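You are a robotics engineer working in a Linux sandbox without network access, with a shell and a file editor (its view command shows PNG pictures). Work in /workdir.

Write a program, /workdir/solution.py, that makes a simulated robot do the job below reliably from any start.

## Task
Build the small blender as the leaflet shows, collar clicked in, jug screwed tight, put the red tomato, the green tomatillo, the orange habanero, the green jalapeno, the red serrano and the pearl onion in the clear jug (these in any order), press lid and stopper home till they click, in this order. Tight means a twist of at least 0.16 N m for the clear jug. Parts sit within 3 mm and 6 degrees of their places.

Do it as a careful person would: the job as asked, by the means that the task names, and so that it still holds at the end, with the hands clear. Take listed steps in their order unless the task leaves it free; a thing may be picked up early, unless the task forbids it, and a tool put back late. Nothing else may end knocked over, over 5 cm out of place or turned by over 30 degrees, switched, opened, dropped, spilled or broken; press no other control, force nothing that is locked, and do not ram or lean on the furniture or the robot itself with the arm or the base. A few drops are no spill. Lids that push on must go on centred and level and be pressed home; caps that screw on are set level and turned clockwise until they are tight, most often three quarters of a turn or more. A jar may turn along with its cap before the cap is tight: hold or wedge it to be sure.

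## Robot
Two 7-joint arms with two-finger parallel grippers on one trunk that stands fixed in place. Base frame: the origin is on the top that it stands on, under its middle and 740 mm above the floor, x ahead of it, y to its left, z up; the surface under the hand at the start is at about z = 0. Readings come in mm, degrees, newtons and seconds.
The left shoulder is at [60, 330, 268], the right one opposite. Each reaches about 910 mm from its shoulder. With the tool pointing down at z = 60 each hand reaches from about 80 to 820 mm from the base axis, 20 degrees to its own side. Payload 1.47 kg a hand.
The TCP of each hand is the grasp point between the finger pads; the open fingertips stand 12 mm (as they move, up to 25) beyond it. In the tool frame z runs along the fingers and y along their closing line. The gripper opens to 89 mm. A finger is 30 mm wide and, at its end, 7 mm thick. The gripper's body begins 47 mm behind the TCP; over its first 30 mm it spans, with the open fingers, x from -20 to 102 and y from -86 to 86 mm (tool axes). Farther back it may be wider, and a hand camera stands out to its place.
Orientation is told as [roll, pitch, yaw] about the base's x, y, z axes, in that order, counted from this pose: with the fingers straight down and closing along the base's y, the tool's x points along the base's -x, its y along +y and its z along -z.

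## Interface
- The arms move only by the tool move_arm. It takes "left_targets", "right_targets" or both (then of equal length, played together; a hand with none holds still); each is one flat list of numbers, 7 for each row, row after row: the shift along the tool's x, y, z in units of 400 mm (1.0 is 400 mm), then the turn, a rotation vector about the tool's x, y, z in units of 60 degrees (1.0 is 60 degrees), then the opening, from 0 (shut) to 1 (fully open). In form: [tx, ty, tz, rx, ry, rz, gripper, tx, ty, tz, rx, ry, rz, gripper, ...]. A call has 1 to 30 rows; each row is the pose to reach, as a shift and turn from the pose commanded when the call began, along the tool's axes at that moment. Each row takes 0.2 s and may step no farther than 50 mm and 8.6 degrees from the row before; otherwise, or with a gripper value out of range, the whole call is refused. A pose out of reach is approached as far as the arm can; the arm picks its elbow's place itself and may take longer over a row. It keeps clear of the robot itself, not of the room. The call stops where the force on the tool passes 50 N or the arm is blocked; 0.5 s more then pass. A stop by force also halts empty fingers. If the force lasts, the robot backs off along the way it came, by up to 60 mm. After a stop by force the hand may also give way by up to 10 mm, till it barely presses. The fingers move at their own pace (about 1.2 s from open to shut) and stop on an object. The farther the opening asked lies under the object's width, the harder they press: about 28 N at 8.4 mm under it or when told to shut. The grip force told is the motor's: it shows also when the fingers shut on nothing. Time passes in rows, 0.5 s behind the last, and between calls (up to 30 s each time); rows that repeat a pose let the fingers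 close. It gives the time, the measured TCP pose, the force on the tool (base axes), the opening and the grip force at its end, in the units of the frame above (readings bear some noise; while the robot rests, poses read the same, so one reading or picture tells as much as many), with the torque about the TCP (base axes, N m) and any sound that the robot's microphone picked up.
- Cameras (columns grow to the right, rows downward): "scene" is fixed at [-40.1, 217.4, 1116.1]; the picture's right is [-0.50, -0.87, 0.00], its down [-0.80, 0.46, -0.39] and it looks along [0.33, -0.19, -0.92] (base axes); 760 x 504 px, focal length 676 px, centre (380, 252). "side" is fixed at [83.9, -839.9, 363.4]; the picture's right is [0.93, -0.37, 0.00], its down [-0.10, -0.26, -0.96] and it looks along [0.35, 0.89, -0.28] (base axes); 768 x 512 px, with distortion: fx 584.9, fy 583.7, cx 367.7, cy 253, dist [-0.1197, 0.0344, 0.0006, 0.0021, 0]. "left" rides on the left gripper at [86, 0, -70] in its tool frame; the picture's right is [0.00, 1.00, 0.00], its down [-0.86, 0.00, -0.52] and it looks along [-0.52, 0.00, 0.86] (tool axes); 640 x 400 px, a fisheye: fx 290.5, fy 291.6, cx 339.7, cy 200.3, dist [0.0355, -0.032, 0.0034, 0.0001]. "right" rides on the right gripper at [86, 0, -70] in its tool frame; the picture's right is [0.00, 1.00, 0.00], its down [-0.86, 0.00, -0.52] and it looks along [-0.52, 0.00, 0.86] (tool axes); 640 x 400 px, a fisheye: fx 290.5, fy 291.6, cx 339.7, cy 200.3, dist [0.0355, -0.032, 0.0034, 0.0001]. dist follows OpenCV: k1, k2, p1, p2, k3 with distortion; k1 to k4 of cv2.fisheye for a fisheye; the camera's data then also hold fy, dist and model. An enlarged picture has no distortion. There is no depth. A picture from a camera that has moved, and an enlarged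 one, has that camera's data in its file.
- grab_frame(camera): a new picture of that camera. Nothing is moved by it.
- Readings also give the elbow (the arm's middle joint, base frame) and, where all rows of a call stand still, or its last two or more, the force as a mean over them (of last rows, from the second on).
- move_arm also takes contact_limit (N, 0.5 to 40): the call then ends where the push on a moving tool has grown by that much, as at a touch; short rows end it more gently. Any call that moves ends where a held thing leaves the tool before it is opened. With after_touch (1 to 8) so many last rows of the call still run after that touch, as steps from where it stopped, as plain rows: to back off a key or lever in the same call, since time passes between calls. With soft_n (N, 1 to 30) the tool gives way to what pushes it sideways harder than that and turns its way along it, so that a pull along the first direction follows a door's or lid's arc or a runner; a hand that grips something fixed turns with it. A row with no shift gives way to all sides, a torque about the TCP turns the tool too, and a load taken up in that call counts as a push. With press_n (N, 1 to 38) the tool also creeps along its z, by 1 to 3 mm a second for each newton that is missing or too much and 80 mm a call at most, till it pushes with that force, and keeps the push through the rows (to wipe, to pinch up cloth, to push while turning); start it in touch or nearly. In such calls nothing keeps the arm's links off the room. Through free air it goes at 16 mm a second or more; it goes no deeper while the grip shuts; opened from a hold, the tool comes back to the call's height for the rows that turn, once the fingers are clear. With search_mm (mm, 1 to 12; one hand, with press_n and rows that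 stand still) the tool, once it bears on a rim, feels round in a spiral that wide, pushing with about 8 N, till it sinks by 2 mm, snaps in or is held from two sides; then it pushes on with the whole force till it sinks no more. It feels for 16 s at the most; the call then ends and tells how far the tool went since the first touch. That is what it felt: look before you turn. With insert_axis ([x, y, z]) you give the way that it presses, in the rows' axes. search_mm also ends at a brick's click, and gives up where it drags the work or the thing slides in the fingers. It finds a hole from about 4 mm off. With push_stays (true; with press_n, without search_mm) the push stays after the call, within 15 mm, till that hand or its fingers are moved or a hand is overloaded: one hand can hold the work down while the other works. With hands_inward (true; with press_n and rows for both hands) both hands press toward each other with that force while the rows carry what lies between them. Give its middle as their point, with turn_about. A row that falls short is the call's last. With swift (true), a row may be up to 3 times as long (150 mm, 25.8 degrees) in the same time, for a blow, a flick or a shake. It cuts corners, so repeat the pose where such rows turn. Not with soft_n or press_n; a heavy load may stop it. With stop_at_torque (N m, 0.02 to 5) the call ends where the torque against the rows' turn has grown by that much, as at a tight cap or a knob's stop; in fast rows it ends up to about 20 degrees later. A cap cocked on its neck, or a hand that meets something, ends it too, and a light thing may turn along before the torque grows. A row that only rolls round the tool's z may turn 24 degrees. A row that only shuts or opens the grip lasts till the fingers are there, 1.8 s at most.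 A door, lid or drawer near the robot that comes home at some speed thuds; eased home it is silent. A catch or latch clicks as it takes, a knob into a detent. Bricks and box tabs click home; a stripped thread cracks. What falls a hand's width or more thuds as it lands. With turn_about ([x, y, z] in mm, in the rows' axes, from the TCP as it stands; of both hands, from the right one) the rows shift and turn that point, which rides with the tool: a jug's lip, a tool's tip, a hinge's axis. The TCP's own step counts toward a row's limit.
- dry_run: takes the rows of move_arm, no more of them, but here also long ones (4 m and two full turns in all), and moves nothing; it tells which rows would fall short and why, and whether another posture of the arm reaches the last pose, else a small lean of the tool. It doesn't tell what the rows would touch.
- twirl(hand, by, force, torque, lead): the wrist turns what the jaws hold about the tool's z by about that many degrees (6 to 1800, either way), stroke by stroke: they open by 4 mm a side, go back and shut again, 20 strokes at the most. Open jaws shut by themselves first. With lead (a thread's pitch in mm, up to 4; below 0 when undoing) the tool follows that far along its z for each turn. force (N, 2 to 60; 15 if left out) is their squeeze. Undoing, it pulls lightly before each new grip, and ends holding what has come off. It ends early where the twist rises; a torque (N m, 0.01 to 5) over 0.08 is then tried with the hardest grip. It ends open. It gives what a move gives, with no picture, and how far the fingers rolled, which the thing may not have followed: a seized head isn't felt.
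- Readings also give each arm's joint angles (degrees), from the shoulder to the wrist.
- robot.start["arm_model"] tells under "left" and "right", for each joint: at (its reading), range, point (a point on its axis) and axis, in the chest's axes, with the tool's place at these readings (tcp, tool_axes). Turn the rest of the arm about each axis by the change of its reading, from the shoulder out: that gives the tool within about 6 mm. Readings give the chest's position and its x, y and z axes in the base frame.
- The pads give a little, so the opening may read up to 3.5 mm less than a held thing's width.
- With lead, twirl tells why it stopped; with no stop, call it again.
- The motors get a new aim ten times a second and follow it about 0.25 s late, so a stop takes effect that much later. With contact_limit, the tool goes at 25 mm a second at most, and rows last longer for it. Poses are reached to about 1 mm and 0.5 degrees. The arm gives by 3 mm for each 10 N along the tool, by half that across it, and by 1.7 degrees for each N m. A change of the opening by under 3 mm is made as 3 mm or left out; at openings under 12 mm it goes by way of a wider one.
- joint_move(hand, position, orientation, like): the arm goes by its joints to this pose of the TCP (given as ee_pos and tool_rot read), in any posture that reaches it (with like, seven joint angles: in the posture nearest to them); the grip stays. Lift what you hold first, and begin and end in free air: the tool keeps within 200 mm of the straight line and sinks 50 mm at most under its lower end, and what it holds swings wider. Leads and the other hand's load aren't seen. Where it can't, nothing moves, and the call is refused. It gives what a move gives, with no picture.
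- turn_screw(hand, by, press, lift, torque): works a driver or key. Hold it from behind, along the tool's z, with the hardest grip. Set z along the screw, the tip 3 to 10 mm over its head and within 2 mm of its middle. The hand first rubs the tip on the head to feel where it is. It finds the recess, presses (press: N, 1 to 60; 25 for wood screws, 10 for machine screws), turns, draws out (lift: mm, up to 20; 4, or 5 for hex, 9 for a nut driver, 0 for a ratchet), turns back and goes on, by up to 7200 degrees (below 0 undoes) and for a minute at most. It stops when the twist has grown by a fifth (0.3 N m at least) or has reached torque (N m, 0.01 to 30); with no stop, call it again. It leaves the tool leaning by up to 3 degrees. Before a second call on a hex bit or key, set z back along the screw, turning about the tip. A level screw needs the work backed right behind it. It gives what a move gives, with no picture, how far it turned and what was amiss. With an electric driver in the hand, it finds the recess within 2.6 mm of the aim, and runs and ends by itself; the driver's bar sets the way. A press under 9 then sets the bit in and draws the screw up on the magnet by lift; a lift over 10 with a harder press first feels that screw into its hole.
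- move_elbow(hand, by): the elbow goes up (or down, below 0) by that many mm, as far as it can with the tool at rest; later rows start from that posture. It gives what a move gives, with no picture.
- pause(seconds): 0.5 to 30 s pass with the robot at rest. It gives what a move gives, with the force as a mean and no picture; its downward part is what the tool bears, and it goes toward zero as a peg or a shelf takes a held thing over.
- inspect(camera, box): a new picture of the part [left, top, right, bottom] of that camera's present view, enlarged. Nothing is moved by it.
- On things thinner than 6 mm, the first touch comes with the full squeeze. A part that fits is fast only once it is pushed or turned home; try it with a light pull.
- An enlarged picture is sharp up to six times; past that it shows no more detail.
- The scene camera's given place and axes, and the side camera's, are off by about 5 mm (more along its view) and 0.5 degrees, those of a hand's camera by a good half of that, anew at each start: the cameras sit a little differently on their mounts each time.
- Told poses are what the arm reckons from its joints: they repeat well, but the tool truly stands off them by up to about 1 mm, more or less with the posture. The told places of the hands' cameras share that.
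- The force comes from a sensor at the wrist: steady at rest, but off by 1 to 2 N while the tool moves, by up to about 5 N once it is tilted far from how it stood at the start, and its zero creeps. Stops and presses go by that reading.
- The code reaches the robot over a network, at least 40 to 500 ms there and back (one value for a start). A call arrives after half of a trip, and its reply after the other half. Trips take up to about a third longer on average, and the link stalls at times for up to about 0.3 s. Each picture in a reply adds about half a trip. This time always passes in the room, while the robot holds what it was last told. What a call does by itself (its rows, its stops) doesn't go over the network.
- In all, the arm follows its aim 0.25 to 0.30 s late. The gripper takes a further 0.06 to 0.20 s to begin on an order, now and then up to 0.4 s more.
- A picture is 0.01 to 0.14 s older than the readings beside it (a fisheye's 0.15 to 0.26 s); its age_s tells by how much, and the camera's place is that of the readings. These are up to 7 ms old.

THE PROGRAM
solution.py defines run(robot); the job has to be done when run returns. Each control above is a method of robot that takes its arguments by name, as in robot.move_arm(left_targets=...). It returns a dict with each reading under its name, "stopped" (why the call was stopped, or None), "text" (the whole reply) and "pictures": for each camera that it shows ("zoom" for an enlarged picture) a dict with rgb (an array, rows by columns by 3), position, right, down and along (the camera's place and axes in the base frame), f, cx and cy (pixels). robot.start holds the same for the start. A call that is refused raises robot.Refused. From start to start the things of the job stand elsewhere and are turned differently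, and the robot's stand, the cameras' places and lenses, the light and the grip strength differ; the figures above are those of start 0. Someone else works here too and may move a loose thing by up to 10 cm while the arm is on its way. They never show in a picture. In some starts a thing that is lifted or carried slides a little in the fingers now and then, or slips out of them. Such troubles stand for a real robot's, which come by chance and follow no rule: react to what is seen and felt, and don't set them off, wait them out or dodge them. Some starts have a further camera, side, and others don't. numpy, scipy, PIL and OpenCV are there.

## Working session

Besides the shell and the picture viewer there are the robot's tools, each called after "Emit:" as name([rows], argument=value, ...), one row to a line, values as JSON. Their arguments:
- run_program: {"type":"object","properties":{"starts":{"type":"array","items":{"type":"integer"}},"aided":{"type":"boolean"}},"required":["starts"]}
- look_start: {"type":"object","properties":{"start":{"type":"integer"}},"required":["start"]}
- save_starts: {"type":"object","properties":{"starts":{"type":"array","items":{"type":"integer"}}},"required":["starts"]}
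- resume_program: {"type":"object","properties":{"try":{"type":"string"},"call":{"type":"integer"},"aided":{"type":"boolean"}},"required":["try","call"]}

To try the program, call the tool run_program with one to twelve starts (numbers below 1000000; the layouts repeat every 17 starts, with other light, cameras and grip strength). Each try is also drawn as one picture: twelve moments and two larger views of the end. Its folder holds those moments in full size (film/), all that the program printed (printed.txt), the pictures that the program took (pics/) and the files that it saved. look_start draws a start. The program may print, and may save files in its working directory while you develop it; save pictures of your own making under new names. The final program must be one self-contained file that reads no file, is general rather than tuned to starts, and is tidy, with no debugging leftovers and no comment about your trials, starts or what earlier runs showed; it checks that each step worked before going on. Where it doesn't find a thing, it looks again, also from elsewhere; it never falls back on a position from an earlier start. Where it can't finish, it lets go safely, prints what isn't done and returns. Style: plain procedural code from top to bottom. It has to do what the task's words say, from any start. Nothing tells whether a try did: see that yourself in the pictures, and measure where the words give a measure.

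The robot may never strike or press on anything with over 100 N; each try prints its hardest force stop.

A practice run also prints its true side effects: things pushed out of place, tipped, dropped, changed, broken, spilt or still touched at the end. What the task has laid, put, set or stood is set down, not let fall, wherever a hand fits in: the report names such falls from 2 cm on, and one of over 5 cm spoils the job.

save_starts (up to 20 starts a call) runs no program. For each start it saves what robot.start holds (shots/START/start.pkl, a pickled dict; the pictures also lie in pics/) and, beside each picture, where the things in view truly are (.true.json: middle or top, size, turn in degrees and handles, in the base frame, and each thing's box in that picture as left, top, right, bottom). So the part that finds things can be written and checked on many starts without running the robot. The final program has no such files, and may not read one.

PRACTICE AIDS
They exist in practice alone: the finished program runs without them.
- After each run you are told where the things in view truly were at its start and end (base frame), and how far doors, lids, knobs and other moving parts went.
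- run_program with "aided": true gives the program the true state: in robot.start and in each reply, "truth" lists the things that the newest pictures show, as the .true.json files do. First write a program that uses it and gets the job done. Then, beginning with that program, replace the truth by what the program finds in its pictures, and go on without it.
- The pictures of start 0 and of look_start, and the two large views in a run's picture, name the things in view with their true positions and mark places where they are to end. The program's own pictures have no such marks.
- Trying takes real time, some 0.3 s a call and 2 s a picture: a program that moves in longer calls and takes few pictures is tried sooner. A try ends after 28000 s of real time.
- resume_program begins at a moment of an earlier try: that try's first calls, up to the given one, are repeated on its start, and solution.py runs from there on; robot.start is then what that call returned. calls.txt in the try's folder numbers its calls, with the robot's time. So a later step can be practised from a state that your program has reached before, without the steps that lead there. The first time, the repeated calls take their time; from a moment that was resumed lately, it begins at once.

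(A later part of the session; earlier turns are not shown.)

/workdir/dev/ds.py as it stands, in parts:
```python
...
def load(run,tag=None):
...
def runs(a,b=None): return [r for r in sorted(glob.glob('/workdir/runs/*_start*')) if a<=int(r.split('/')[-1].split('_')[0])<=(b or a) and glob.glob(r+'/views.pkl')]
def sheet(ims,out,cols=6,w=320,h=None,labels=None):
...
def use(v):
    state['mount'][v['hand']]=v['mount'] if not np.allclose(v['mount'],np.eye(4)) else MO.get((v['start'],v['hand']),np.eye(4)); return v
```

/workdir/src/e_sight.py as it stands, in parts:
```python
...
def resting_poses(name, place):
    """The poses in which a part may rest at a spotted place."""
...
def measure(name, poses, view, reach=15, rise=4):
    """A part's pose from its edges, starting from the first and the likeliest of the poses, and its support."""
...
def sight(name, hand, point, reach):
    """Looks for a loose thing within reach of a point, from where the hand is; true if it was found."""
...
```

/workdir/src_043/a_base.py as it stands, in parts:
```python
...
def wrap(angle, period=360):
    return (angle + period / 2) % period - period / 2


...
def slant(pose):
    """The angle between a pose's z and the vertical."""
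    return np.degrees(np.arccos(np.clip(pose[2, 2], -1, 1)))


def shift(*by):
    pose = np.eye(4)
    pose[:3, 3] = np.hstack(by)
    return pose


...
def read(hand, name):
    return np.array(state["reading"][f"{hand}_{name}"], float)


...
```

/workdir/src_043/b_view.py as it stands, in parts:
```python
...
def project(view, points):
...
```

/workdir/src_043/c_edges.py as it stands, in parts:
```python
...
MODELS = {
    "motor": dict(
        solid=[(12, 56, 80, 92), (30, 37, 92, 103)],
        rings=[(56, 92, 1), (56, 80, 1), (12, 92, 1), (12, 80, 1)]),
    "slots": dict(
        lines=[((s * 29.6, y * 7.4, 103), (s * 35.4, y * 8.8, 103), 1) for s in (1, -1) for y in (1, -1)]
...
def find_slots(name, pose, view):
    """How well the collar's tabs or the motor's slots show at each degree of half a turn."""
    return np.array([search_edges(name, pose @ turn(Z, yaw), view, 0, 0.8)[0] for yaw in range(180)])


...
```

```bash
cd /workdir && cat dev/x2.py dev/x1.py; cat dev/t23.py; ls runs | tail -40; df -h /workdir | tail -1
```

```text
# squeeze bench
def true_now(n):
    r=RAW[n]; return shift(*r['centre'][:2],8)@turn(Z,r['yaw'])
def wf(h,t): return f"{read(h,'grip_width')}/{read(h,'grasp_force')}({T()-t:.1f})"
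def trial(n):
    things[n]=true_now(n); state['tried'].clear()
    way=start_on(ways_to_grip(n),[n])
    if not way: return
    h=way['hand']; move(h,way['path'][1])
    height,width,opening=GRIPS[n]; set_opening(h,opening)
    _,near,pose=way_in(n,way['grip']); settle(h,near,0.5); settle(h,pose,0.5)
    w={'tomatillo':32.7,'onion':30.8}[n]
    I=np.eye(4)
    for rep in range(60):
        out=[]; kind='ABC'[rep%3]
        def go(rows):
            t=T(); play(h,rows); out.append(wf(h,t))
        if kind=='A': go([row(h,I,w+5)]); go([row(h,I,w+5)]); go([row(h,I,w)])
        if kind=='B': go([row(h,I,w+16)]); go([row(h,I,w+16)]); go([row(h,I,w)])
        if kind=='C': go([row(h,I,w+5),row(h,I,w)])
        go([row(h,I,w)]); go([row(h,I,w)])
        log(kind,' '.join(out))
    back_off(n,h)
def run(robot):
    begin(robot); wait('left',1)
    for h in HANDS: state['handicap'][h]=0; rise(h)
    for h in HANDS: park(h)
    call('grab_frame',camera='scene'); wait('left',1)
    for n in TRUE:
        if n in BULK: things[n]=TRUE[n]
    for n in 'tomatillo','onion': trial(n)
# grip bench: vegetables and gasket by truth
_grips=grips; GP=[28,12,3,2.3,-3]
def grips(name):
    if name!='gasket': return _grips(name)
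    p,dx,dz,z,tx=GP
    return [(turn(Z,h)@shift(tx,s*21.3,z)@downward(0,p)@shift(dx,0,dz-tip_reach(5.7)),0) for h in range(0,360,15) for s in(1,-1) if abs(wrap(bearing(things['gasket'][:3,0])+h+90*s-RIB[0],180))<16]
RIB=[90]
def true_now(n):
    r=RAW[n]; P=shift(*r['centre'][:2],{'gasket':r['centre'][2]-2}.get(n,8))@turn(Z,r['yaw']); return P
def trial(n):
    things[n]=true_now(n); state['tried'].clear()
    way=start_on(ways_to_grip(n),[n])
    if not way: return
    h=way['hand']; move(h,way['path'][1])
    try:
        if take(n,h,way['grip']):
            w=start_on(ways_to_seat(n,h,state['held'][h][1]),['motor']); wait(h,10)
            if n=='gasket': park(h)
            log(f"       carried {n} w={read(h,'grip_width')} f={read(h,'grasp_force')}")
            put_back(h); return
    except Slipped: log('SLIPPED',n)
    back_off(n,h)
def run(robot):
    begin(robot); wait('left',1)
    for h in HANDS: state['handicap'][h]=0; rise(h)
    for h in HANDS: park(h)
    call('grab_frame',camera='scene'); wait('left',1)
    for n in TRUE:
        if n in BULK or n=='leaflet': things[n]=TRUE[n]
    things.pop('leaflet',None)
    RIB[0]=RAW['gasket']['yaw']+90
    for g in ([28,12,3,3,-3],[28,12,3,1,-3],[45,15,0,-1.5,0],[45,15,0,-3,0]):
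        GP[:]=g; log('==== gasket',g)
        if RAW['gasket']['tilt']<4 and RAW['gasket']['centre'][2]>16: trial('gasket')
    for deep in 0,1:
        if deep:
            for n,z in dict(tomato=3,tomatillo=3,onion=3,habanero=2).items(): GRIPS[n]=(z,*GRIPS[n][1:])
        log('==== deep',deep)
        for n in VEGETABLES[:4]: trial(n)
exec(open('/workdir/dev/ds.py').read())
state['built']=['motor','collar','rotor','gasket']; MODELS['blender']=blender_model()
ims=[];L=[]
def pairs(n):
  for r in runs(n):
    al=load(r); vs=[(al[i-1],v) for i,v in enumerate(al) if v['tag'].startswith('sight_hanging')]
    for k in range(0,len(vs)-1,2):
        pair=vs[k:k+2]; views=[]
        for b,v in pair:
            use(v); m=measure('blender',[b['things']['motor']],b,4.5,0.7)[0]
            off=carry(m,112*Z)-112*Z
            views.append(dict(v,tool=shift(-off)@v['tool'])); views[-1]['m']=shift(-off)@m
        guess=shift(-v['things']['motor'][:3,3])@v['things']['jug']
        yield r,views,guess
def show(v,p,n="jug's foot"):
    c=project(v,np.array([0,0,128.])); S=3; 
    im=(255*(v['rgb']/255.)**0.7).astype(np.uint8)
    M=np.array([[S,0,260-S*c[0]],[0,S,220-S*c[1]]]); big=cv2.warpAffine(im,M,(520,440),flags=cv2.INTER_CUBIC)
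    for n,q,col in((n,p,(255,0,255)),('blender',v['m'],(0,255,0))):
        P,T,W=visible_edges(n,q,v)
        for u,w in zip(project(v,carry(q,P)),W):
            if w>0: cv2.circle(big,tuple((S*u+M[:,2]).round().astype(int).tolist()),1,col,-1)
    return big
if __name__=='__main__':
  import time
  for r,views,guess in pairs(int(sys.argv[1])):
    t=time.time()
    starts = [guess @ shift(0, 0, 149) @ tilt @ shift(0, 0, -149) for tilt in tipped(2.5, 6)+tipped(6,12)]
    fits=[fit_edges("jug", s, views, [3, 3, 3, 3, 3, 6], 4) for s in starts]
    p,s=max(fits,key=lambda f:f[1]); q,gap=locate_foot(p,views)
    print(r[-10:],round(s,2),p[:3,3],q[:3,3],round(gap,2),100*p[:2,2],round(time.time()-t,1))
    ims+=[show(v,q) for v in views]
  sheet(ims[:12],'m1.png',4,520,440)
043_start14
043_start15
043_start16
043_start2
043_start3
043_start4
043_start5
043_start7
043_start9
044_start0
044_start23
044_start24
044_start25
044_start27
044_start28
044_start29
044_start35
044_start37
044_start43
044_start48
044_start5
045_start0
045_start1
045_start24
045_start25
045_start27
045_start28
045_start29
045_start3
045_start35
045_start43
045_start48
045_start5
046_start25
046_start27
046_start35
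046_start48
047_start27
047_start28
047_start35
/dev/vda        252G  6.1G   76G   8% /
```

```bash
cd /workdir && ls runs/047*/; head -c 3500 runs/047_start*/log.txt | head -90
```

```text
runs/047_start27/:
calls.txt
film
film.png
log.txt
pics
printed.txt
solution.py

runs/047_start28/:
calls.txt
film
film.png
log.txt
pics
printed.txt
solution.py

runs/047_start35/:
calls.txt
film
film.png
log.txt
pics
printed.txt
solution.py
==> runs/047_start27/log.txt <==
    15 start_on : right total 0.2 {} z-axis [-0. -0. -1.] x-axis [ 0.79 -0.62  0.  ]
A 38.1/0.0(1.4) 38.1/0.1(0.9) 34.9/4.5(1.9) 34.9/3.8(1.0) 34.9/4.0(0.9)
B 49.3/0.1(1.4) 49.3/0.1(0.9) 34.6/5.5(1.6) 34.6/5.4(1.0) 34.6/5.2(0.9)
C 34.9/3.9(1.9) 34.9/4.1(1.0) 34.9/4.7(0.9)
A 38.1/0.1(1.5) 38.1/0.1(1.0) 34.9/4.3(1.9) 34.9/3.6(0.9) 34.9/3.6(1.0)
B 49.3/0.1(1.3) 49.3/0.0(1.0) 34.6/5.6(1.4) 34.6/5.3(0.9) 34.6/5.6(1.0)
C 34.6/2.0(2.1) 34.9/4.2(0.9) 34.9/3.9(1.0)
A 38.1/0.0(1.5) 38.1/0.1(0.9) 34.6/4.9(1.2) 34.9/5.2(0.9) 34.9/4.6(1.0)
B 48.6/0.2(1.4) 48.6/0.1(0.9) 34.6/6.0(1.4) 34.6/5.7(0.9) 34.6/5.7(1.0)
C 34.6/6.3(1.5) 34.6/6.3(1.0) 34.6/6.4(0.9)
A 37.8/0.1(1.2) 37.8/0.2(0.9) 34.9/4.1(1.2) 34.9/4.4(1.0) 34.9/3.8(0.9)
B 49.3/0.0(1.4) 49.3/0.0(0.9) 34.9/4.3(1.6) 34.9/5.3(0.9) 34.9/4.9(1.0)
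C 34.9/4.5(1.9) 34.9/4.7(1.0) 34.9/4.1(0.9)
A 38.1/0.1(1.5) 38.1/0.1(1.0) 34.9/4.6(1.9) 34.9/4.1(0.9) 34.9/3.4(1.0)
B 49.3/0.0(1.3) 49.3/0.1(1.0) 34.6/5.2(1.5) 34.6/5.9(1.0) 34.6/5.2(0.9)
C 34.9/3.9(1.9) 34.9/3.9(1.0) 34.9/4.0(1.0)
A 38.1/0.0(1.4) 38.1/0.0(1.0) 34.6/5.8(1.3) 34.6/5.6(1.0) 34.6/5.8(1.0)
B 48.6/0.1(1.3) 48.6/0.0(1.0) 34.9/3.3(1.3) 34.9/3.7(1.0) 34.9/3.9(0.9)
C 34.6/5.8(1.9) 34.6/5.6(1.0) 34.6/5.8(0.9)
A 37.8/0.2(1.2) 37.8/0.1(1.0) 34.6/6.4(1.1) 34.9/3.3(1.0) 34.9/4.1(0.9)
B 49.3/0.1(1.4) 49.3/0.0(0.9) 34.9/5.0(1.6) 34.9/5.5(0.9) 34.9/5.1(1.0)
C 34.9/5.1(2.1) 34.9/5.2(0.9) 34.9/5.2(1.0)
A 38.1/0.1(1.5) 38.1/0.1(1.0) 34.6/6.4(1.3) 34.6/6.1(1.0) 34.6/6.2(0.9)
B 48.6/0.0(1.4) 48.6/0.1(1.0) 34.9/3.6(1.3) 34.9/4.3(1.0) 34.9/4.3(0.9)
C 34.9/4.2(1.6) 34.9/4.6(0.9) 34.9/4.6(1.0)
A 38.1/0.1(1.5) 38.1/0.2(0.9) 34.6/5.6(1.2) 34.6/5.9(0.9) 34.6/5.7(1.0)
B 48.6/0.1(1.4) 48.6/0.2(0.9) 34.9/3.3(1.4) 34.9/3.5(0.9) 34.9/4.6(1.0)
C 34.9/4.0(1.3) 34.9/4.0(1.0) 34.9/3.7(0.9)
A 38.1/0.1(1.5) 38.1/0.0(1.0) 34.6/5.2(1.3) 34.6/4.9(1.0) 34.6/5.2(0.9)
B 48.6/0.2(1.4) 48.6/0.0(1.0) 34.6/6.5(1.9) 34.9/4.2(0.9) 34.9/4.1(0.9)
C 34.9/4.4(1.4) 34.9/4.6(1.0) 34.9/4.8(0.9)
A 38.1/0.0(1.5) 38.1/0.1(1.0) 34.6/6.2(1.3) 34.6/5.9(1.0) 34.6/6.3(0.9)
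B 48.6/0.1(1.4) 48.6/0.0(0.9) 34.9/4.3(1.4) 34.9/3.5(1.0) 34.9/4.3(0.9)
C 34.9/4.6(1.9) 34.9/4.1(1.0) 34.9/4.3(0.9)
A 38.1/0.0(1.5) 38.1/0.1(1.0) 34.6/5.3(1.3) 34.6/5.3(1.0) 34.6/4.8(0.9)
B 48.6/0.1(1.4) 48.6/0.0(0.9) 34.6/4.7(1.6) 34.6/5.1(1.0) 34.6/5.0(0.9)
C 34.6/4.8(1.9) 34.6/4.9(1.0) 34.6/5.4(0.9)
A 37.8/0.2(1.5) 37.8/0.1(1.0) 34.6/6.2(1.1) 34.6/5.7(1.0) 34.6/5.3(1.0)
B 48.6/0.2(1.3) 48.6/0.0(1.0) 34.9/4.3(1.3) 34.9/4.1(1.0) 34.9/3.8(1.0)
C 34.6/5.3(1.9) 34.6/5.6(0.9) 34.6/5.2(1.0)
A 37.8/0.0(1.1) 37.8/0.1(1.0) 34.9/4.2(1.3) 34.9/3.6(1.0) 34.9/3.6(0.9)
B 49.3/0.0(1.4) 49.3/0.1(0.9) 34.6/5.1(1.6) 34.6/4.6(1.0) 34.6/4.9(0.9)
C 34.6/5.1(1.6) 34.6/5.2(1.0) 34.6/5.6(0.9)
A 37.8/0.2(1.2) 37.8/0.1(0.9) 34.6/5.6(1.2) 34.6/6.4(0.9) 34.6/6.1(1.0)
B 48.3/0.0(1.4) 48.3/0.0(0.9) 34.9/4.2(1.4) 34.9/4.1(1.0) 34.9/4.1(0.9)
C 34.6/4.9(1.2) 34.6/4.0(0.9) 34.6/4.3(1.0)
A 38.1/0.0(1.5) 38.1/0.1(0.9) 34.6/5.2(1.2) 34.6/5.2(0.9) 34.6/5.2(1.0)
B 48.6/0.0(1.3) 48.6/0.1(1.0) 34.9/3.4(1.3) 34.9/3.8(1.0) 34.9/3.6(0.9)
C 34.6/5.7(2.0) 34.6/5.6(0.9) 34.6/5.7(0.9)
A 37.8/0.1(1.2) 37.8/0.0(1.0) 34.6/3.8(1.1) 34.6/4.5(1.0) 34.6/4.0(0.9)
B 49.3/0.0(1.4) 49.3/0.1(0.9) 34.6/4.4(2.3) 34.6/3.8(1.0) 34.6/4.1(0.9)
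C 34.6/5.5(1.6) 34.6/5.9(0.9) 34.6/5.2(1.0)
A 37.8/0.1(1.1) 37.8/0.2(1.0) 34.6/3.5(1.2) 34.9/3.7(0.9) 34.6/4.1(1.0)
B 49.3/0.0(1.3) 49.3/0.2(1.0) 34.6/5.0(1.5) 34.6/5.1(1.0) 34.6/5.2(0.9)
C 34.6/5.4(1.6) 34.6/5.5(1.0) 34.6/5.1(0.9)
A 37.8/0.2(1.2) 37.8/0.0(0.9) 3
==> runs/047_start28/log.txt <==
    13 start_on : right total 0.2 {} z-axis [-0.  0. -1.] x-axis [-0.37 -0.93  0.  ]
A 38.1/0.0(1.3) 38.1/0.1(0.8) 34.3/6.0(1.1) 34.8/4.3(1.4) 34.8/4.3(0.8)
B 48.8/0.1(1.2) 48.8/0.0(0.9) 34.3/12.5(1.8) 34.8/3.9(1.3) 34.8/4.1(0.9)
C 34.3/4.7(1.4) 34.3/4.7(0.9) 34.3/4.6(0.8)
A 37.6/0.1(0.8) 37.6/0.1(0.9) 34.8/3.7(1.0) 34.8/3.6(0.8) 34.8/3.2(0.9)
B 48.8/0.1(1.2) 48.8/0.0(0.9) 34.3/4.3(1.4) 34.3/4.4(0.9) 34.3/4.0(0.8)
C 34.8/3.5(1.4) 34.8/3.4(0.9) 34.8/3.4(0.8)
A 38.1/0.2(1.4) 38.1/0.1(0.9) 32.8/13.0(1.7) 34.3/4.3(0.6) 34.1/2.1(0.9)
B 48.4/0.0(1.6) 48.4/0.1(0.9) 34.1/3.2(1.2) 34.1/2.6(0.8) 34.1/2.6(0.9)
C 34.1/2.4(1.4) 34.1/2.5(0.9) 34.1/2.7(0.8)
A 38.5/0.1(1.1) 38.5/0.0(0.8) 34.1/2.3(1.1) 34.1/2.8(0.8) 34.1/3.0(0.9)
B 48.4/0.1(1.2) 48.4/0.0(0.9) 34.1/2.9(1.2) 34.1/2.4(0.9) 34.1/2.7(0.8)
C 34.1/2.8(1.5) 34.1/2.7(0.8) 34.1/2.6(0.9)
A 38.5/0.0(1.0) 38.5/0.0(0.8) 34.1/2.9(1.1) 34.1/2.9(0.8) 34.1/3.1(0.9)
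B 48.4/0.1(1.2) 48.4/0.0(0.9) 34.1/2.6(1.2) 34.1/2.6(0.9) 34.1/2.5(0.8)
C 34.1/1.9(1.5) 34.1/2.7(0.8) 34.1/2.6(0.9)
A 37.2/0.0(1.0) 37.2/0.1(0.9) 34.1/2.5(1.0) 34.1/3.0(0.8) 34.1/2.4(0.9)
B 48.4/0.2(1.2) 48.4/0.1(0.9) 34.1/2.4(1.2) 34.1/2.3(0.8) 34.1/3.1(0.9)
C 33.7/1.6(2.2) 33.7/1.0(0.9) 33.7/1.5(0.8)
A 38.1/0.1(1.1) 38.1/0.1(0.8) 40.7/0.0(2.0) 33.2/0.7(0.8) 33.2/0.7(0.8)
B 49.3/0.1(1.3) 49.3/0.0(0.9) 33.2/0.5(1.2) 33.2/0.3(0.8) 33.2/0.6(0.9)
C 33.2/1.3(1.4) 33.2/1.1(0.9) 33.2/1.0(0.8)
A 37.6/0.0(1.0) 37.6/0.1(0.9) 33.2/0.2(1.0) 33.2/0.4(0.9) 33.2/0.8(0.8)
B 48.8/0.1(1.3) 48.8/0.1(0.8) 33.2/0.7(1.3) 33.2/0.7(0.8) 33.2/0.3(0.8)
C 33.2/1.1(1.5) 33.2/1.6(0.8) 33.2/1.0(0.9)
A 37.6/0.0(1.0) 37.6/0.1(0.8) 33.2/1.1(1.1) 33.2/1.0(0.8) 33.2/0.8(0.9)
B 48.8/0.0(1.2) 48.8/0.1(0.8) 33.2/0.8(1.3) 33.2/0.4(0.8) 33.2/0.3(0.9)
C 33.2/0.5(1.4) 33.2/0.2(1.0) 33.2/0.3(0.8)
A 38.5/0.1(1.1) 38.5/0.2(0.8) 33.2/1.3(1.1) 33.2/1.0(0.8) 33.2/1.6(0.8)
B 48.8/0.1(1.3) 48.8/0.0(0.8) 33.2/1.2(1.3) 33.2/0.5(0.8) 33.2/0.9(0.9)
C 33.2/0.4(1.4) 33.2/0.4(0.9) 33.2/0.5(0.8)
A 38.1/0.0(1.0) 38.1/0.0(0.9) 33.2/0.6(1.0) 33.2/0.3(0.9) 33.2/0.6(0.8)
```

```bash
cd /workdir && cp -r src src_044 && grep -h -A6 "==== gasket \[45" runs/045_start*/log.txt | grep -v start_on | cut -c1-170 | head -70; cat > dev/t40.py <<'E'
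exec(open('/workdir/dev/ds.py').read())
ims=[];L=[]
for r in runs(43,44):
    for v in load(r,'sight(_closely)? gasket')[:2]:
        ims.append(255*(v['rgb']/255.)**0.7); L.append(r[-11:]+' '+v['tag'][:8])
sheet(ims[:24],'m1.png',6,300,260,L)
E
python3 dev/t40.py
```

```text
==== gasket [45, 15, 0, -1.5, 0]
==== gasket [45, 15, 0, -3, 0]
==== deep 0
    63   touch right: True short [ 0.09  0.27 14.21] F [-0.6  0.4  1.2] 
    76       gripped tomato w=39.2 f=4.8 rel [-1.4  0.  18.5]
    79 take tomato right: True w=39.2 f=4.8 TRUE tomato [246.0, -355.0, 150.0] yaw -123.0 tilt 5 z [130.0, 171.0]
--
==== gasket [45, 15, 0, -1.5, 0]
   125   touch right: False short [-0.07  0.49 -0.45] F [-0.2 -0.1  0.1] 
   126       gripped gasket w=5.7 f=26.5 rel [-12.  -20.4  20.7]
   130 take gasket right: True w=5.7 f=26.2 TRUE gasket [297.0, 69.0, 145.0] yaw -83.0 tilt 3 z [142.0, 148.0]
       carried gasket w=5.7 f=26.6
--
==== gasket [45, 15, 0, -3, 0]
   174   touch right: False short [ 0.33  0.49 -0.65] F [ 0.1 -0.2 -0.1] 
   176       gripped gasket w=6.0 f=27.0 rel [-11.  -20.7  19.9]
   179 take gasket right: True w=6.0 f=26.3 TRUE gasket [298.0, 68.0, 144.0] yaw -83.0 tilt 2 z [141.0, 147.0]
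       carried gasket w=6.0 f=27.0
--
==== gasket [45, 15, 0, -1.5, 0]
   113   touch right: False short [0.44 0.86 0.35] F [ 1.8  0.4 -0.7] 
   114       gripped gasket w=5.5 f=27.2 rel [-13.  -22.   20.7]
   117 take gasket right: True w=5.5 f=27.2 TRUE gasket [291.0, 124.0, 144.0] yaw -75.0 tilt 3 z [141.0, 147.0]
       carried gasket w=5.5 f=26.8
--
==== gasket [45, 15, 0, -3, 0]
   163   touch right: False short [0.18 0.28 0.05] F [ 2.2  0.5 -0.4] 
   165       gripped gasket w=6.0 f=27.5 rel [-11.  -21.4  20.3]
   168 take gasket right: True w=6.0 f=26.4 TRUE gasket [292.0, 123.0, 144.0] yaw -73.0 tilt 2 z [141.0, 147.0]
       carried gasket w=6.0 f=27.0
--
==== gasket [45, 15, 0, -1.5, 0]
   129   touch left: False short [ 0.14  0.17 -0.25] F [ 0.3  1.7 -0.4] 
   130       gripped gasket w=4.4 f=26.3 rel [-12.5  20.5  22. ]
   133 take gasket left: True w=4.4 f=25.8 TRUE gasket [233.0, 76.0, 143.0] yaw -85.0 tilt 0 z [141.0, 145.0]
   136     swing left: refused [ 330.37 -155.86  270.  ] [ 74.02   2.54  -0.71 118.62 -57.08  50.56  80.12]
--
==== gasket [45, 15, 0, -3, 0]
   184   touch left: True short [-0.06  0.27  0.95] F [ 0.3  1.6 -0.5] 
   186       gripped gasket w=4.4 f=25.7 rel [-12.5  20.5  22.3]
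   189 take gasket left: True w=4.4 f=26.0 TRUE gasket [232.0, 75.0, 142.0] yaw -85.0 tilt 0 z [140.0, 145.0]
   191     swing left: refused [ 330.63 -154.98  270.  ] [ 73.82   2.41  -0.67 118.67 -56.58  50.44  79.42]
--
==== gasket [45, 15, 0, -1.5, 0]
   100   touch right: False short [0.23 0.81 0.25] F [-0.2  0.1 -0.2] 
   102       gripped gasket w=5.8 f=26.6 rel [-12.5 -21.8  21.2]
   105 take gasket right: True w=5.8 f=26.6 TRUE gasket [278.0, 113.0, 144.0] yaw -73.0 tilt 3 z [141.0, 147.0]
       carried gasket w=5.8 f=26.7
--
==== gasket [45, 15, 0, -3, 0]
   154   touch right: False short [ 0.63 -0.09  0.25] F [-0.1  0.2 -0.2] 
   155       gripped gasket w=5.8 f=26.5 rel [-11.5 -22.2  20.3]
   158 take gasket right: True w=5.8 f=27.2 TRUE gasket [280.0, 111.0, 144.0] yaw -68.0 tilt 3 z [141.0, 148.0]
       carried gasket w=5.8 f=26.6
--
==== gasket [45, 15, 0, -1.5, 0]
   119   touch left: False short [ 0.23 -0.11  0.25] F [-0.1 -0.4  0.1] 
   120       gripped gasket w=4.4 f=25.6 rel [-12.8  20.8  22.3]
   123 take gasket left: True w=4.4 f=25.9 TRUE gasket [284.0, 42.0, 142.0] yaw -92.0 tilt 0 z [140.0, 144.0]
   125     swing left: refused [ 414.05 -245.26  270.  ] [ 69.56  18.29  -7.16 101.57 -51.22  31.88  58.12]
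--
==== gasket [45, 15, 0, -3, 0]
   165   touch left: False short [-0.27  0.19  0.85] F [-0.4 -0.6  0.4] 
   166       gripped gasket w=4.4 f=25.3 rel [-12.8  20.6  21. ]
   169 take gasket left: True w=4.4 f=26.3 TRUE gasket [285.0, 43.0, 142.0] yaw -93.0 tilt 0 z [140.0, 144.0]
   171     swing left: refused [ 413.49 -245.14  270.  ] [ 69.68  18.28  -7.14 101.55 -51.47  32.18  58.13]
--
==== gasket [45, 15, 0, -1.5, 0]
==== gasket [45, 15, 0, -3, 0]
==== deep 0
```

View /workdir/my/m1.png

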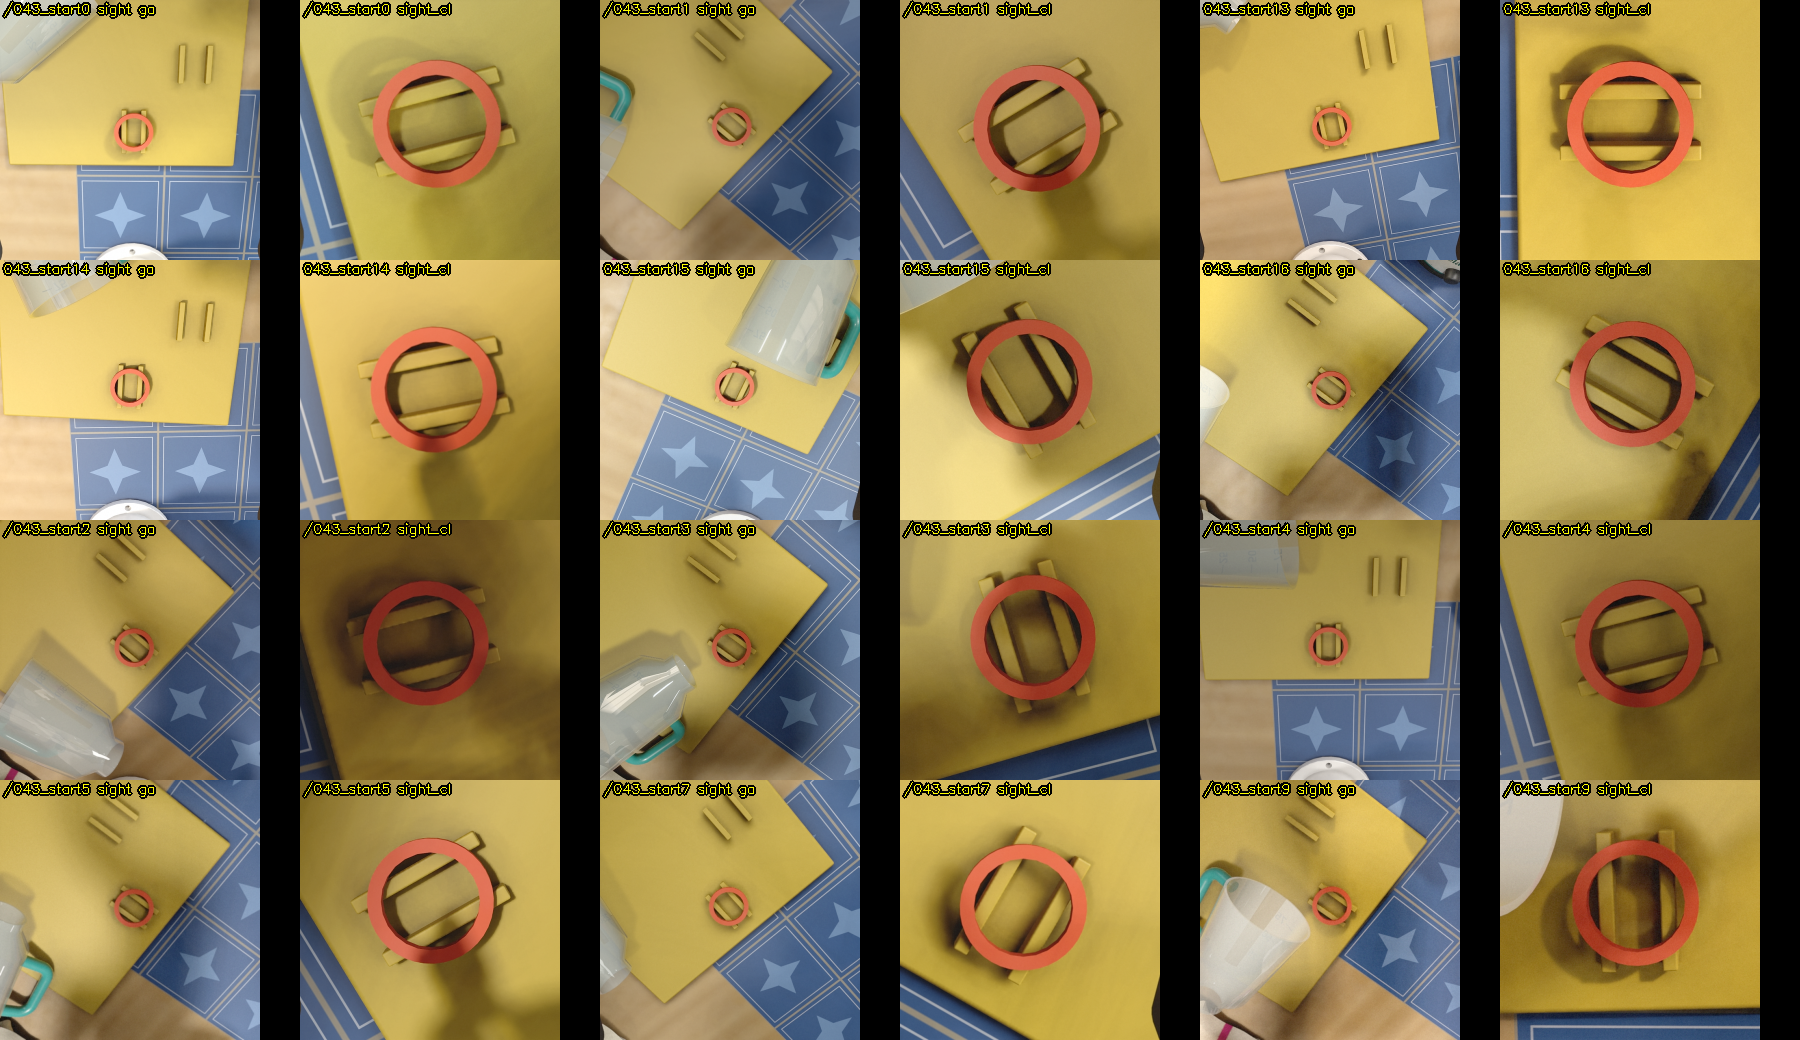

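```bash
cd /workdir && cat > dev/t41.py <<'E'
exec(open('/workdir/dev/ds.py').read())
import time
MODELS['ribs']=dict(solid=[(18.7, 24, 0, 4)], lines=[((x, -26, 0), (x, 26, 0), 1) for x in (-14, -8, 8, 14)])
for r in runs(39)+runs(43,44):
    out=[]
    for v in load(r,'sight(_closely)? gasket')[:2]:
        use(v); t=v['raw']['gasket']
        if t['tilt']>4 or t['centre'][2]<16: continue
        p,s=measure('gasket',resting_poses('gasket',shift(*t['centre'][:2],0)),v)
        if s<0.5: out.append('nofit'); continue
        q=shift(p[:3,3]); t0=time.time()
        sc=find_slots('ribs',q,v)
        k=sc.argmax(); far=sc[abs(wrap(np.arange(180)-k,180))>20].max()
        out.append(f"z {p[2,3]:.1f} tilt {slant(p):.1f} err {wrap(k-t['yaw'],180):.0f} sc {sc.max():.2f}/{far:.2f} {time.time()-t0:.1f}s")
    print(r[-11:],' | '.join(out))
E
OMP_NUM_THREADS=1 python3 dev/t41.py
```

```text
/039_start0 
/039_start1 z 15.0 tilt 0.3 err 3 sc 0.47/0.36 0.1s | z 15.9 tilt 0.3 err -2 sc 0.49/0.32 0.1s
039_start10 z 14.9 tilt 0.4 err 2 sc 0.49/0.37 0.1s | z 16.3 tilt 0.7 err 3 sc 0.51/0.35 0.1s
039_start11 z 15.8 tilt 0.1 err 4 sc 0.50/0.39 0.1s | z 16.3 tilt 0.8 err 3 sc 0.48/0.30 0.1s
039_start12 nofit | z 15.5 tilt 0.6 err -4 sc 0.44/0.34 0.1s
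039_start14 
/039_start2 z 16.0 tilt 0.3 err 2 sc 0.49/0.38 0.1s | z 16.1 tilt 0.2 err -3 sc 0.35/0.26 0.1s
/039_start3 z 13.2 tilt 1.2 err 2 sc 0.49/0.38 0.1s | z 16.0 tilt 0.2 err -3 sc 0.47/0.33 0.1s
/039_start5 
/039_start6 z 15.8 tilt 0.4 err 2 sc 0.44/0.34 0.1s | z 16.1 tilt 0.8 err 1 sc 0.52/0.34 0.1s
/039_start7 z 15.9 tilt 0.8 err 2 sc 0.46/0.34 0.1s | z 16.2 tilt 0.1 err 10 sc 0.42/0.35 0.1s
/039_start8 z 15.1 tilt 0.1 err -3 sc 0.54/0.38 0.1s | z 16.1 tilt 0.7 err -2 sc 0.46/0.33 0.1s
/043_start0 z 8.7 tilt 21.2 err -2 sc 0.48/0.35 0.1s | z 16.9 tilt 0.5 err -2 sc 0.53/0.34 0.1s
/043_start1 z 15.0 tilt 0.4 err 3 sc 0.48/0.37 0.1s | z 15.6 tilt 0.2 err -1 sc 0.55/0.35 0.1s
043_start13 z 12.7 tilt 1.0 err 1 sc 0.49/0.35 0.1s | z 15.6 tilt 0.6 err 4 sc 0.40/0.33 0.1s
043_start14 z 15.1 tilt 0.5 err -1 sc 0.54/0.39 0.1s | z 16.0 tilt 0.7 err -2 sc 0.50/0.31 0.1s
043_start15 z 15.3 tilt 0.9 err -1 sc 0.57/0.36 0.1s | z 15.5 tilt 0.4 err -3 sc 0.41/0.35 0.1s
043_start16 z 15.6 tilt 0.3 err 3 sc 0.54/0.39 0.1s | z 15.8 tilt 0.5 err 4 sc 0.46/0.37 0.1s
/043_start2 z 16.0 tilt 0.1 err 2 sc 0.48/0.37 0.1s | z 16.1 tilt 0.2 err 5 sc 0.34/0.26 0.1s
/043_start3 z 15.3 tilt 0.1 err -3 sc 0.50/0.35 0.1s | z 16.0 tilt 0.2 err 3 sc 0.42/0.30 0.1s
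/043_start4 z 15.4 tilt 0.7 err -3 sc 0.47/0.35 0.1s | z 16.5 tilt 0.5 err -2 sc 0.51/0.34 0.1s
/043_start5 z 15.4 tilt 0.9 err 3 sc 0.48/0.37 0.1s | z 15.9 tilt 0.5 err -1 sc 0.59/0.37 0.1s
/043_start7 z 16.0 tilt 0.8 err -2 sc 0.45/0.34 0.1s | z 15.8 tilt 0.4 err 3 sc 0.42/0.30 0.1s
/043_start9 z 15.3 tilt 0.4 err -3 sc 0.48/0.36 0.1s | z 15.9 tilt 0.4 err -4 sc 0.44/0.37 0.1s
/044_start0 z 15.4 tilt 0.7 err 2 sc 0.49/0.36 0.1s | z 16.9 tilt 0.6 err -2 sc 0.47/0.29 0.1s
044_start23 z 15.4 tilt 0.5 err 1 sc 0.48/0.37 0.1s | z 16.5 tilt 0.7 err 2 sc 0.47/0.29 0.1s
044_start24 z 14.8 tilt 0.3 err 1 sc 0.49/0.39 0.1s | z 16.3 tilt 0.5 err -4 sc 0.49/0.33 0.1s
044_start25 z 15.5 tilt 0.4 err -3 sc 0.55/0.37 0.1s | z 16.4 tilt 0.4 err -2 sc 0.50/0.27 0.1s
044_start27 z 15.2 tilt 0.2 err 3 sc 0.49/0.38 0.1s | z 16.3 tilt 0.6 err 3 sc 0.48/0.32 0.1s
044_start28 z 10.5 tilt 20.5 err 0 sc 0.52/0.37 0.1s | z 16.3 tilt 0.4 err 2 sc 0.45/0.30 0.1s
044_start29 z 8.7 tilt 21.1 err 9 sc 0.45/0.41 0.1s | z 16.4 tilt 0.0 err 2 sc 0.48/0.38 0.1s
044_start35 z 14.6 tilt 0.4 err 3 sc 0.49/0.40 0.1s | z 15.4 tilt 0.0 err -1 sc 0.61/0.39 0.1s
044_start37 z 14.6 tilt 0.6 err -3 sc 0.50/0.36 0.1s | z 16.3 tilt 0.3 err -2 sc 0.49/0.32 0.1s
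044_start43 z 11.9 tilt 1.4 err -3 sc 0.50/0.36 0.1s | z 15.7 tilt 0.3 err 2 sc 0.51/0.37 0.1s
044_start48 z 8.7 tilt 21.3 err -4 sc 0.46/0.35 0.1s | z 16.4 tilt 0.4 err 4 sc 0.47/0.32 0.1s
/044_start5 z 15.0 tilt 0.6 err -3 sc 0.47/0.35 0.1s | z 16.0 tilt 0.5 err -2 sc 0.52/0.33 0.1s
```

```bash
cd /workdir && cat > dev/t41.py <<'E'
exec(open('/workdir/dev/ds.py').read())
import time
MODELS['ribs']=dict(solid=[(18.7, 24, 0, 4)], lines=[((x, -26, 0), (x, 26, 0), 1) for x in (-14, -8, 8, 14)])
E=[]
for r in runs(39)+runs(43,44):
    for v in load(r,'sight(_closely)? gasket'):
        use(v); t=v['raw']['gasket']; c=np.array(t['centre'])
        px=project(v,c)
        if not (20<px[0]<v['rgb'].shape[1]-20 and 20<px[1]<v['rgb'].shape[0]-20): continue
        P=resting_poses('gasket',shift(*t['centre'][:2],0))
        p,s=measure('gasket',P[:3],v); p2,s2=measure('gasket',P[3:],v)
        o=f"{r[-11:]} {v['tag'][:9]} true z {c[2]-2} tilt {t['tilt']} | level z {p[2,3]:.1f} tilt {slant(p):.1f} s {s:.2f} | tilted z {p2[2,3]:.1f} tilt {slant(p2):.1f} s {s2:.2f}"
        if t['tilt']<4 and c[2]>16 and s>0.5:
            sc=find_slots('ribs',shift(p[:3,3]),v)
            e=[wrap(ndimage.gaussian_filter1d(sc,g,mode='wrap').argmax()-t['yaw'],180) for g in (0.1,4,7,12)]
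            E.append(e)
        if s2>s-0.05 or t['tilt']>3: print(o)
E=np.array(E); print(E.std(0),abs(E).max(0))
E
OMP_NUM_THREADS=1 python3 dev/t41.py
```

```text
/039_start1 sight gas true z 16.0 tilt 0 | level z 15.0 tilt 0.3 s 0.80 | tilted z 8.7 tilt 20.6 s 0.85
039_start10 sight gas true z 16.0 tilt 0 | level z 14.9 tilt 0.4 s 0.78 | tilted z 12.7 tilt 21.9 s 0.81
039_start11 sight gas true z 16.0 tilt 0 | level z 15.8 tilt 0.1 s 0.83 | tilted z 11.2 tilt 20.5 s 0.87
/039_start2 sight gas true z 16.0 tilt 0 | level z 16.0 tilt 0.3 s 0.83 | tilted z 14.3 tilt 21.3 s 0.83
/039_start2 sight gas true z 16.0 tilt 0 | level z 15.9 tilt 0.4 s 0.81 | tilted z 14.6 tilt 20.8 s 0.77
/039_start3 sight gas true z 16.0 tilt 0 | level z 13.2 tilt 1.2 s 0.83 | tilted z 14.5 tilt 20.9 s 0.84
/039_start6 sight gas true z 16.0 tilt 0 | level z 12.0 tilt 1.9 s 0.80 | tilted z 12.2 tilt 22.6 s 0.81
/039_start7 sight gas true z 16.0 tilt 0 | level z 13.4 tilt 1.2 s 0.82 | tilted z 9.9 tilt 21.1 s 0.86
/039_start8 sight gas true z 16.0 tilt 0 | level z 15.1 tilt 0.1 s 0.82 | tilted z 10.1 tilt 20.7 s 0.84
/039_start8 sight gas true z 4.0 tilt 11 | level z 4.7 tilt 9.0 s 0.79 | tilted z 8.3 tilt 13.5 s 0.86
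/039_start8 sight_clo true z 4.0 tilt 11 | level z 4.4 tilt 6.8 s 0.91 | tilted z 4.3 tilt 15.2 s 0.89
/039_start8 sight gas true z 4.0 tilt 11 | level z -0.2 tilt 8.0 s 0.83 | tilted z 7.9 tilt 13.4 s 0.86
/039_start8 sight_clo true z 4.0 tilt 11 | level z 4.9 tilt 6.4 s 0.91 | tilted z 4.0 tilt 15.5 s 0.88
/039_start8 sight gas true z 4.0 tilt 11 | level z -0.5 tilt 7.8 s 0.80 | tilted z 8.6 tilt 13.3 s 0.87
/039_start8 sight_clo true z 4.0 tilt 11 | level z 4.7 tilt 6.8 s 0.90 | tilted z 4.2 tilt 15.2 s 0.91
/043_start0 sight gas true z 16.0 tilt 0 | level z 11.7 tilt 1.6 s 0.83 | tilted z 8.7 tilt 21.2 s 0.90
/043_start0 sight gas true z 9.0 tilt 157 | level z 14.2 tilt 1.4 s 0.44 | tilted z 12.0 tilt 24.1 s 0.92
/043_start0 sight gas true z 9.0 tilt 157 | level z -0.9 tilt 1.9 s 0.39 | tilted z 12.4 tilt 24.2 s 0.90
/043_start0 sight gas true z 9.0 tilt 157 | level z 17.7 tilt 1.5 s 0.49 | tilted z 3.6 tilt 22.4 s 0.91
/043_start0 sight gas true z 9.0 tilt 157 | level z 9.2 tilt 1.2 s 0.45 | tilted z 7.9 tilt 23.4 s 0.91
/043_start1 sight gas true z 16.0 tilt 0 | level z 15.0 tilt 0.4 s 0.81 | tilted z 13.1 tilt 22.3 s 0.80
043_start13 sight gas true z 16.0 tilt 0 | level z 12.7 tilt 1.0 s 0.87 | tilted z 8.3 tilt 20.6 s 0.87
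043_start14 sight gas true z 16.0 tilt 0 | level z 15.1 tilt 0.5 s 0.75 | tilted z 13.1 tilt 22.3 s 0.72
043_start16 sight gas true z 16.0 tilt 0 | level z 15.6 tilt 0.3 s 0.84 | tilted z 14.8 tilt 20.7 s 0.80
/043_start2 sight gas true z 16.0 tilt 0 | level z 16.0 tilt 0.1 s 0.82 | tilted z 14.2 tilt 21.4 s 0.82
/043_start3 sight gas true z 16.0 tilt 0 | level z 15.3 tilt 0.1 s 0.83 | tilted z 11.1 tilt 20.2 s 0.86
/043_start4 sight gas true z 16.0 tilt 0 | level z 11.4 tilt 1.4 s 0.84 | tilted z 11.2 tilt 22.3 s 0.84
/043_start5 sight gas true z 16.0 tilt 0 | level z 15.4 tilt 0.9 s 0.81 | tilted z 12.8 tilt 22.4 s 0.84
/043_start7 sight gas true z 16.0 tilt 0 | level z 13.7 tilt 1.1 s 0.82 | tilted z 9.9 tilt 21.1 s 0.86
/043_start9 sight gas true z 16.0 tilt 0 | level z 12.7 tilt 1.3 s 0.82 | tilted z 12.8 tilt 22.2 s 0.81
/044_start0 sight gas true z 16.0 tilt 0 | level z 15.4 tilt 0.7 s 0.82 | tilted z 4.2 tilt 19.8 s 0.86
/044_start0 sight gas true z 10.0 tilt 155 | level z 8.3 tilt 1.7 s 0.57 | tilted z 11.1 tilt 20.9 s 0.78
/044_start0 sight gas true z 10.0 tilt 155 | level z 0.0 tilt 1.0 s 0.50 | tilted z 9.1 tilt 24.1 s 0.81
/044_start0 sight_clo true z 10.0 tilt 155 | level z 1.6 tilt 1.7 s 0.39 | tilted z 11.3 tilt 22.5 s 0.83
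/044_start0 sight gas true z 10.0 tilt 155 | level z 8.4 tilt 0.6 s 0.53 | tilted z 9.2 tilt 24.6 s 0.85
/044_start0 sight_clo true z 10.0 tilt 155 | level z 2.0 tilt 2.2 s 0.40 | tilted z 11.3 tilt 22.5 s 0.88
044_start23 sight gas true z 16.0 tilt 0 | level z 15.4 tilt 0.5 s 0.80 | tilted z 12.6 tilt 22.3 s 0.81
044_start25 sight gas true z 16.0 tilt 0 | level z 15.5 tilt 0.4 s 0.83 | tilted z 11.7 tilt 20.2 s 0.88
044_start27 sight gas true z 16.0 tilt 0 | level z 15.2 tilt 0.2 s 0.80 | tilted z 13.2 tilt 21.7 s 0.79
044_start27 sight gas true z 13.0 tilt 11 | level z 6.9 tilt 8.7 s 0.80 | tilted z 17.1 tilt 18.6 s 0.61
044_start27 sight_clo true z 13.0 tilt 11 | level z 13.4 tilt 7.1 s 0.85 | tilted z 12.4 tilt 14.6 s 0.88
044_start28 sight gas true z 16.0 tilt 0 | level z 15.8 tilt 0.3 s 0.84 | tilted z 10.5 tilt 20.5 s 0.93
044_start29 sight gas true z 16.0 tilt 0 | level z 7.3 tilt 3.3 s 0.86 | tilted z 8.7 tilt 21.1 s 0.91
044_start29 sight gas true z 16.0 tilt 0 | level z 15.4 tilt 0.8 s 0.80 | tilted z 8.1 tilt 21.0 s 0.93
044_start29 sight gas true z 16.0 tilt 19 | level z 7.7 tilt 1.8 s 0.54 | tilted z 12.8 tilt 18.8 s 0.86
044_start29 sight_clo true z 16.0 tilt 19 | level z 16.8 tilt 2.9 s 0.51 | tilted z 15.6 tilt 19.1 s 0.93
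044_start35 sight gas true z 16.0 tilt 0 | level z 11.7 tilt 1.7 s 0.81 | tilted z 12.0 tilt 22.3 s 0.80
044_start37 sight gas true z 16.0 tilt 0 | level z 14.6 tilt 0.6 s 0.84 | tilted z 9.8 tilt 20.8 s 0.85
044_start43 sight gas true z 16.0 tilt 0 | level z 11.9 tilt 1.4 s 0.82 | tilted z 8.9 tilt 21.2 s 0.89
044_start48 sight gas true z 16.0 tilt 0 | level z 15.4 tilt 0.6 s 0.83 | tilted z 8.7 tilt 21.3 s 0.90
044_start48 sight gas true z 16.0 tilt 0 | level z 15.8 tilt 0.3 s 0.79 | tilted z 8.0 tilt 21.0 s 0.89
044_start48 sight gas true z 16.0 tilt 0 | level z 13.1 tilt 1.1 s 0.80 | tilted z 8.2 tilt 21.0 s 0.88
044_start48 sight gas true z 16.0 tilt 0 | level z 13.3 tilt 0.9 s 0.80 | tilted z 8.5 tilt 21.1 s 0.91
044_start48 sight gas true z 16.0 tilt 0 | level z 13.0 tilt 0.9 s 0.80 | tilted z 8.3 tilt 21.3 s 0.89
/044_start5 sight gas true z 16.0 tilt 0 | level z 15.0 tilt 0.6 s 0.82 | tilted z 12.7 tilt 22.0 s 0.80
[5.34 5.26 4.66 4.76] [25. 27. 26. 29.]
```

```bash
cd /workdir && sed -i "s/            E.append(e)/            E.append(e)\n            if abs(e[2])>3: print(r[-11:],v['tag'],v['no'],e)/; /if s2>s-0.05/d; s/; p2,s2=measure('gasket',P\[3:\],v)/; p2,s2=p,s/" dev/t41.py && OMP_NUM_THREADS=1 python3 dev/t41.py
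```

```text
/039_start2 sight_closely gasket right 41 [np.float64(-25.0), np.float64(-25.0), np.float64(-22.0), np.float64(-22.0)]
/039_start2 sight gasket left 55 [np.float64(-8.0), np.float64(-8.0), np.float64(-8.0), np.float64(-3.0)]
/039_start2 sight_closely gasket right 56 [np.float64(16.0), np.float64(27.0), np.float64(26.0), np.float64(29.0)]
043_start13 sight_closely gasket right 28 [np.float64(4.0), np.float64(5.0), np.float64(5.0), np.float64(2.0)]
/043_start9 sight_closely gasket left 26 [np.float64(-10.0), np.float64(-7.0), np.float64(-4.0), np.float64(-5.0)]
044_start48 sight_closely gasket left 41 [np.float64(-10.0), np.float64(-6.0), np.float64(-6.0), np.float64(-5.0)]
044_start48 sight_closely gasket left 43 [np.float64(2.0), np.float64(-1.0), np.float64(-5.0), np.float64(-9.0)]
044_start48 sight_closely gasket right 45 [np.float64(-24.0), np.float64(-22.0), np.float64(-19.0), np.float64(-17.0)]
044_start48 sight gasket left 46 [np.float64(-2.0), np.float64(-3.0), np.float64(-4.0), np.float64(-4.0)]
[5.34 5.26 4.66 4.76] [25. 27. 26. 29.]
```

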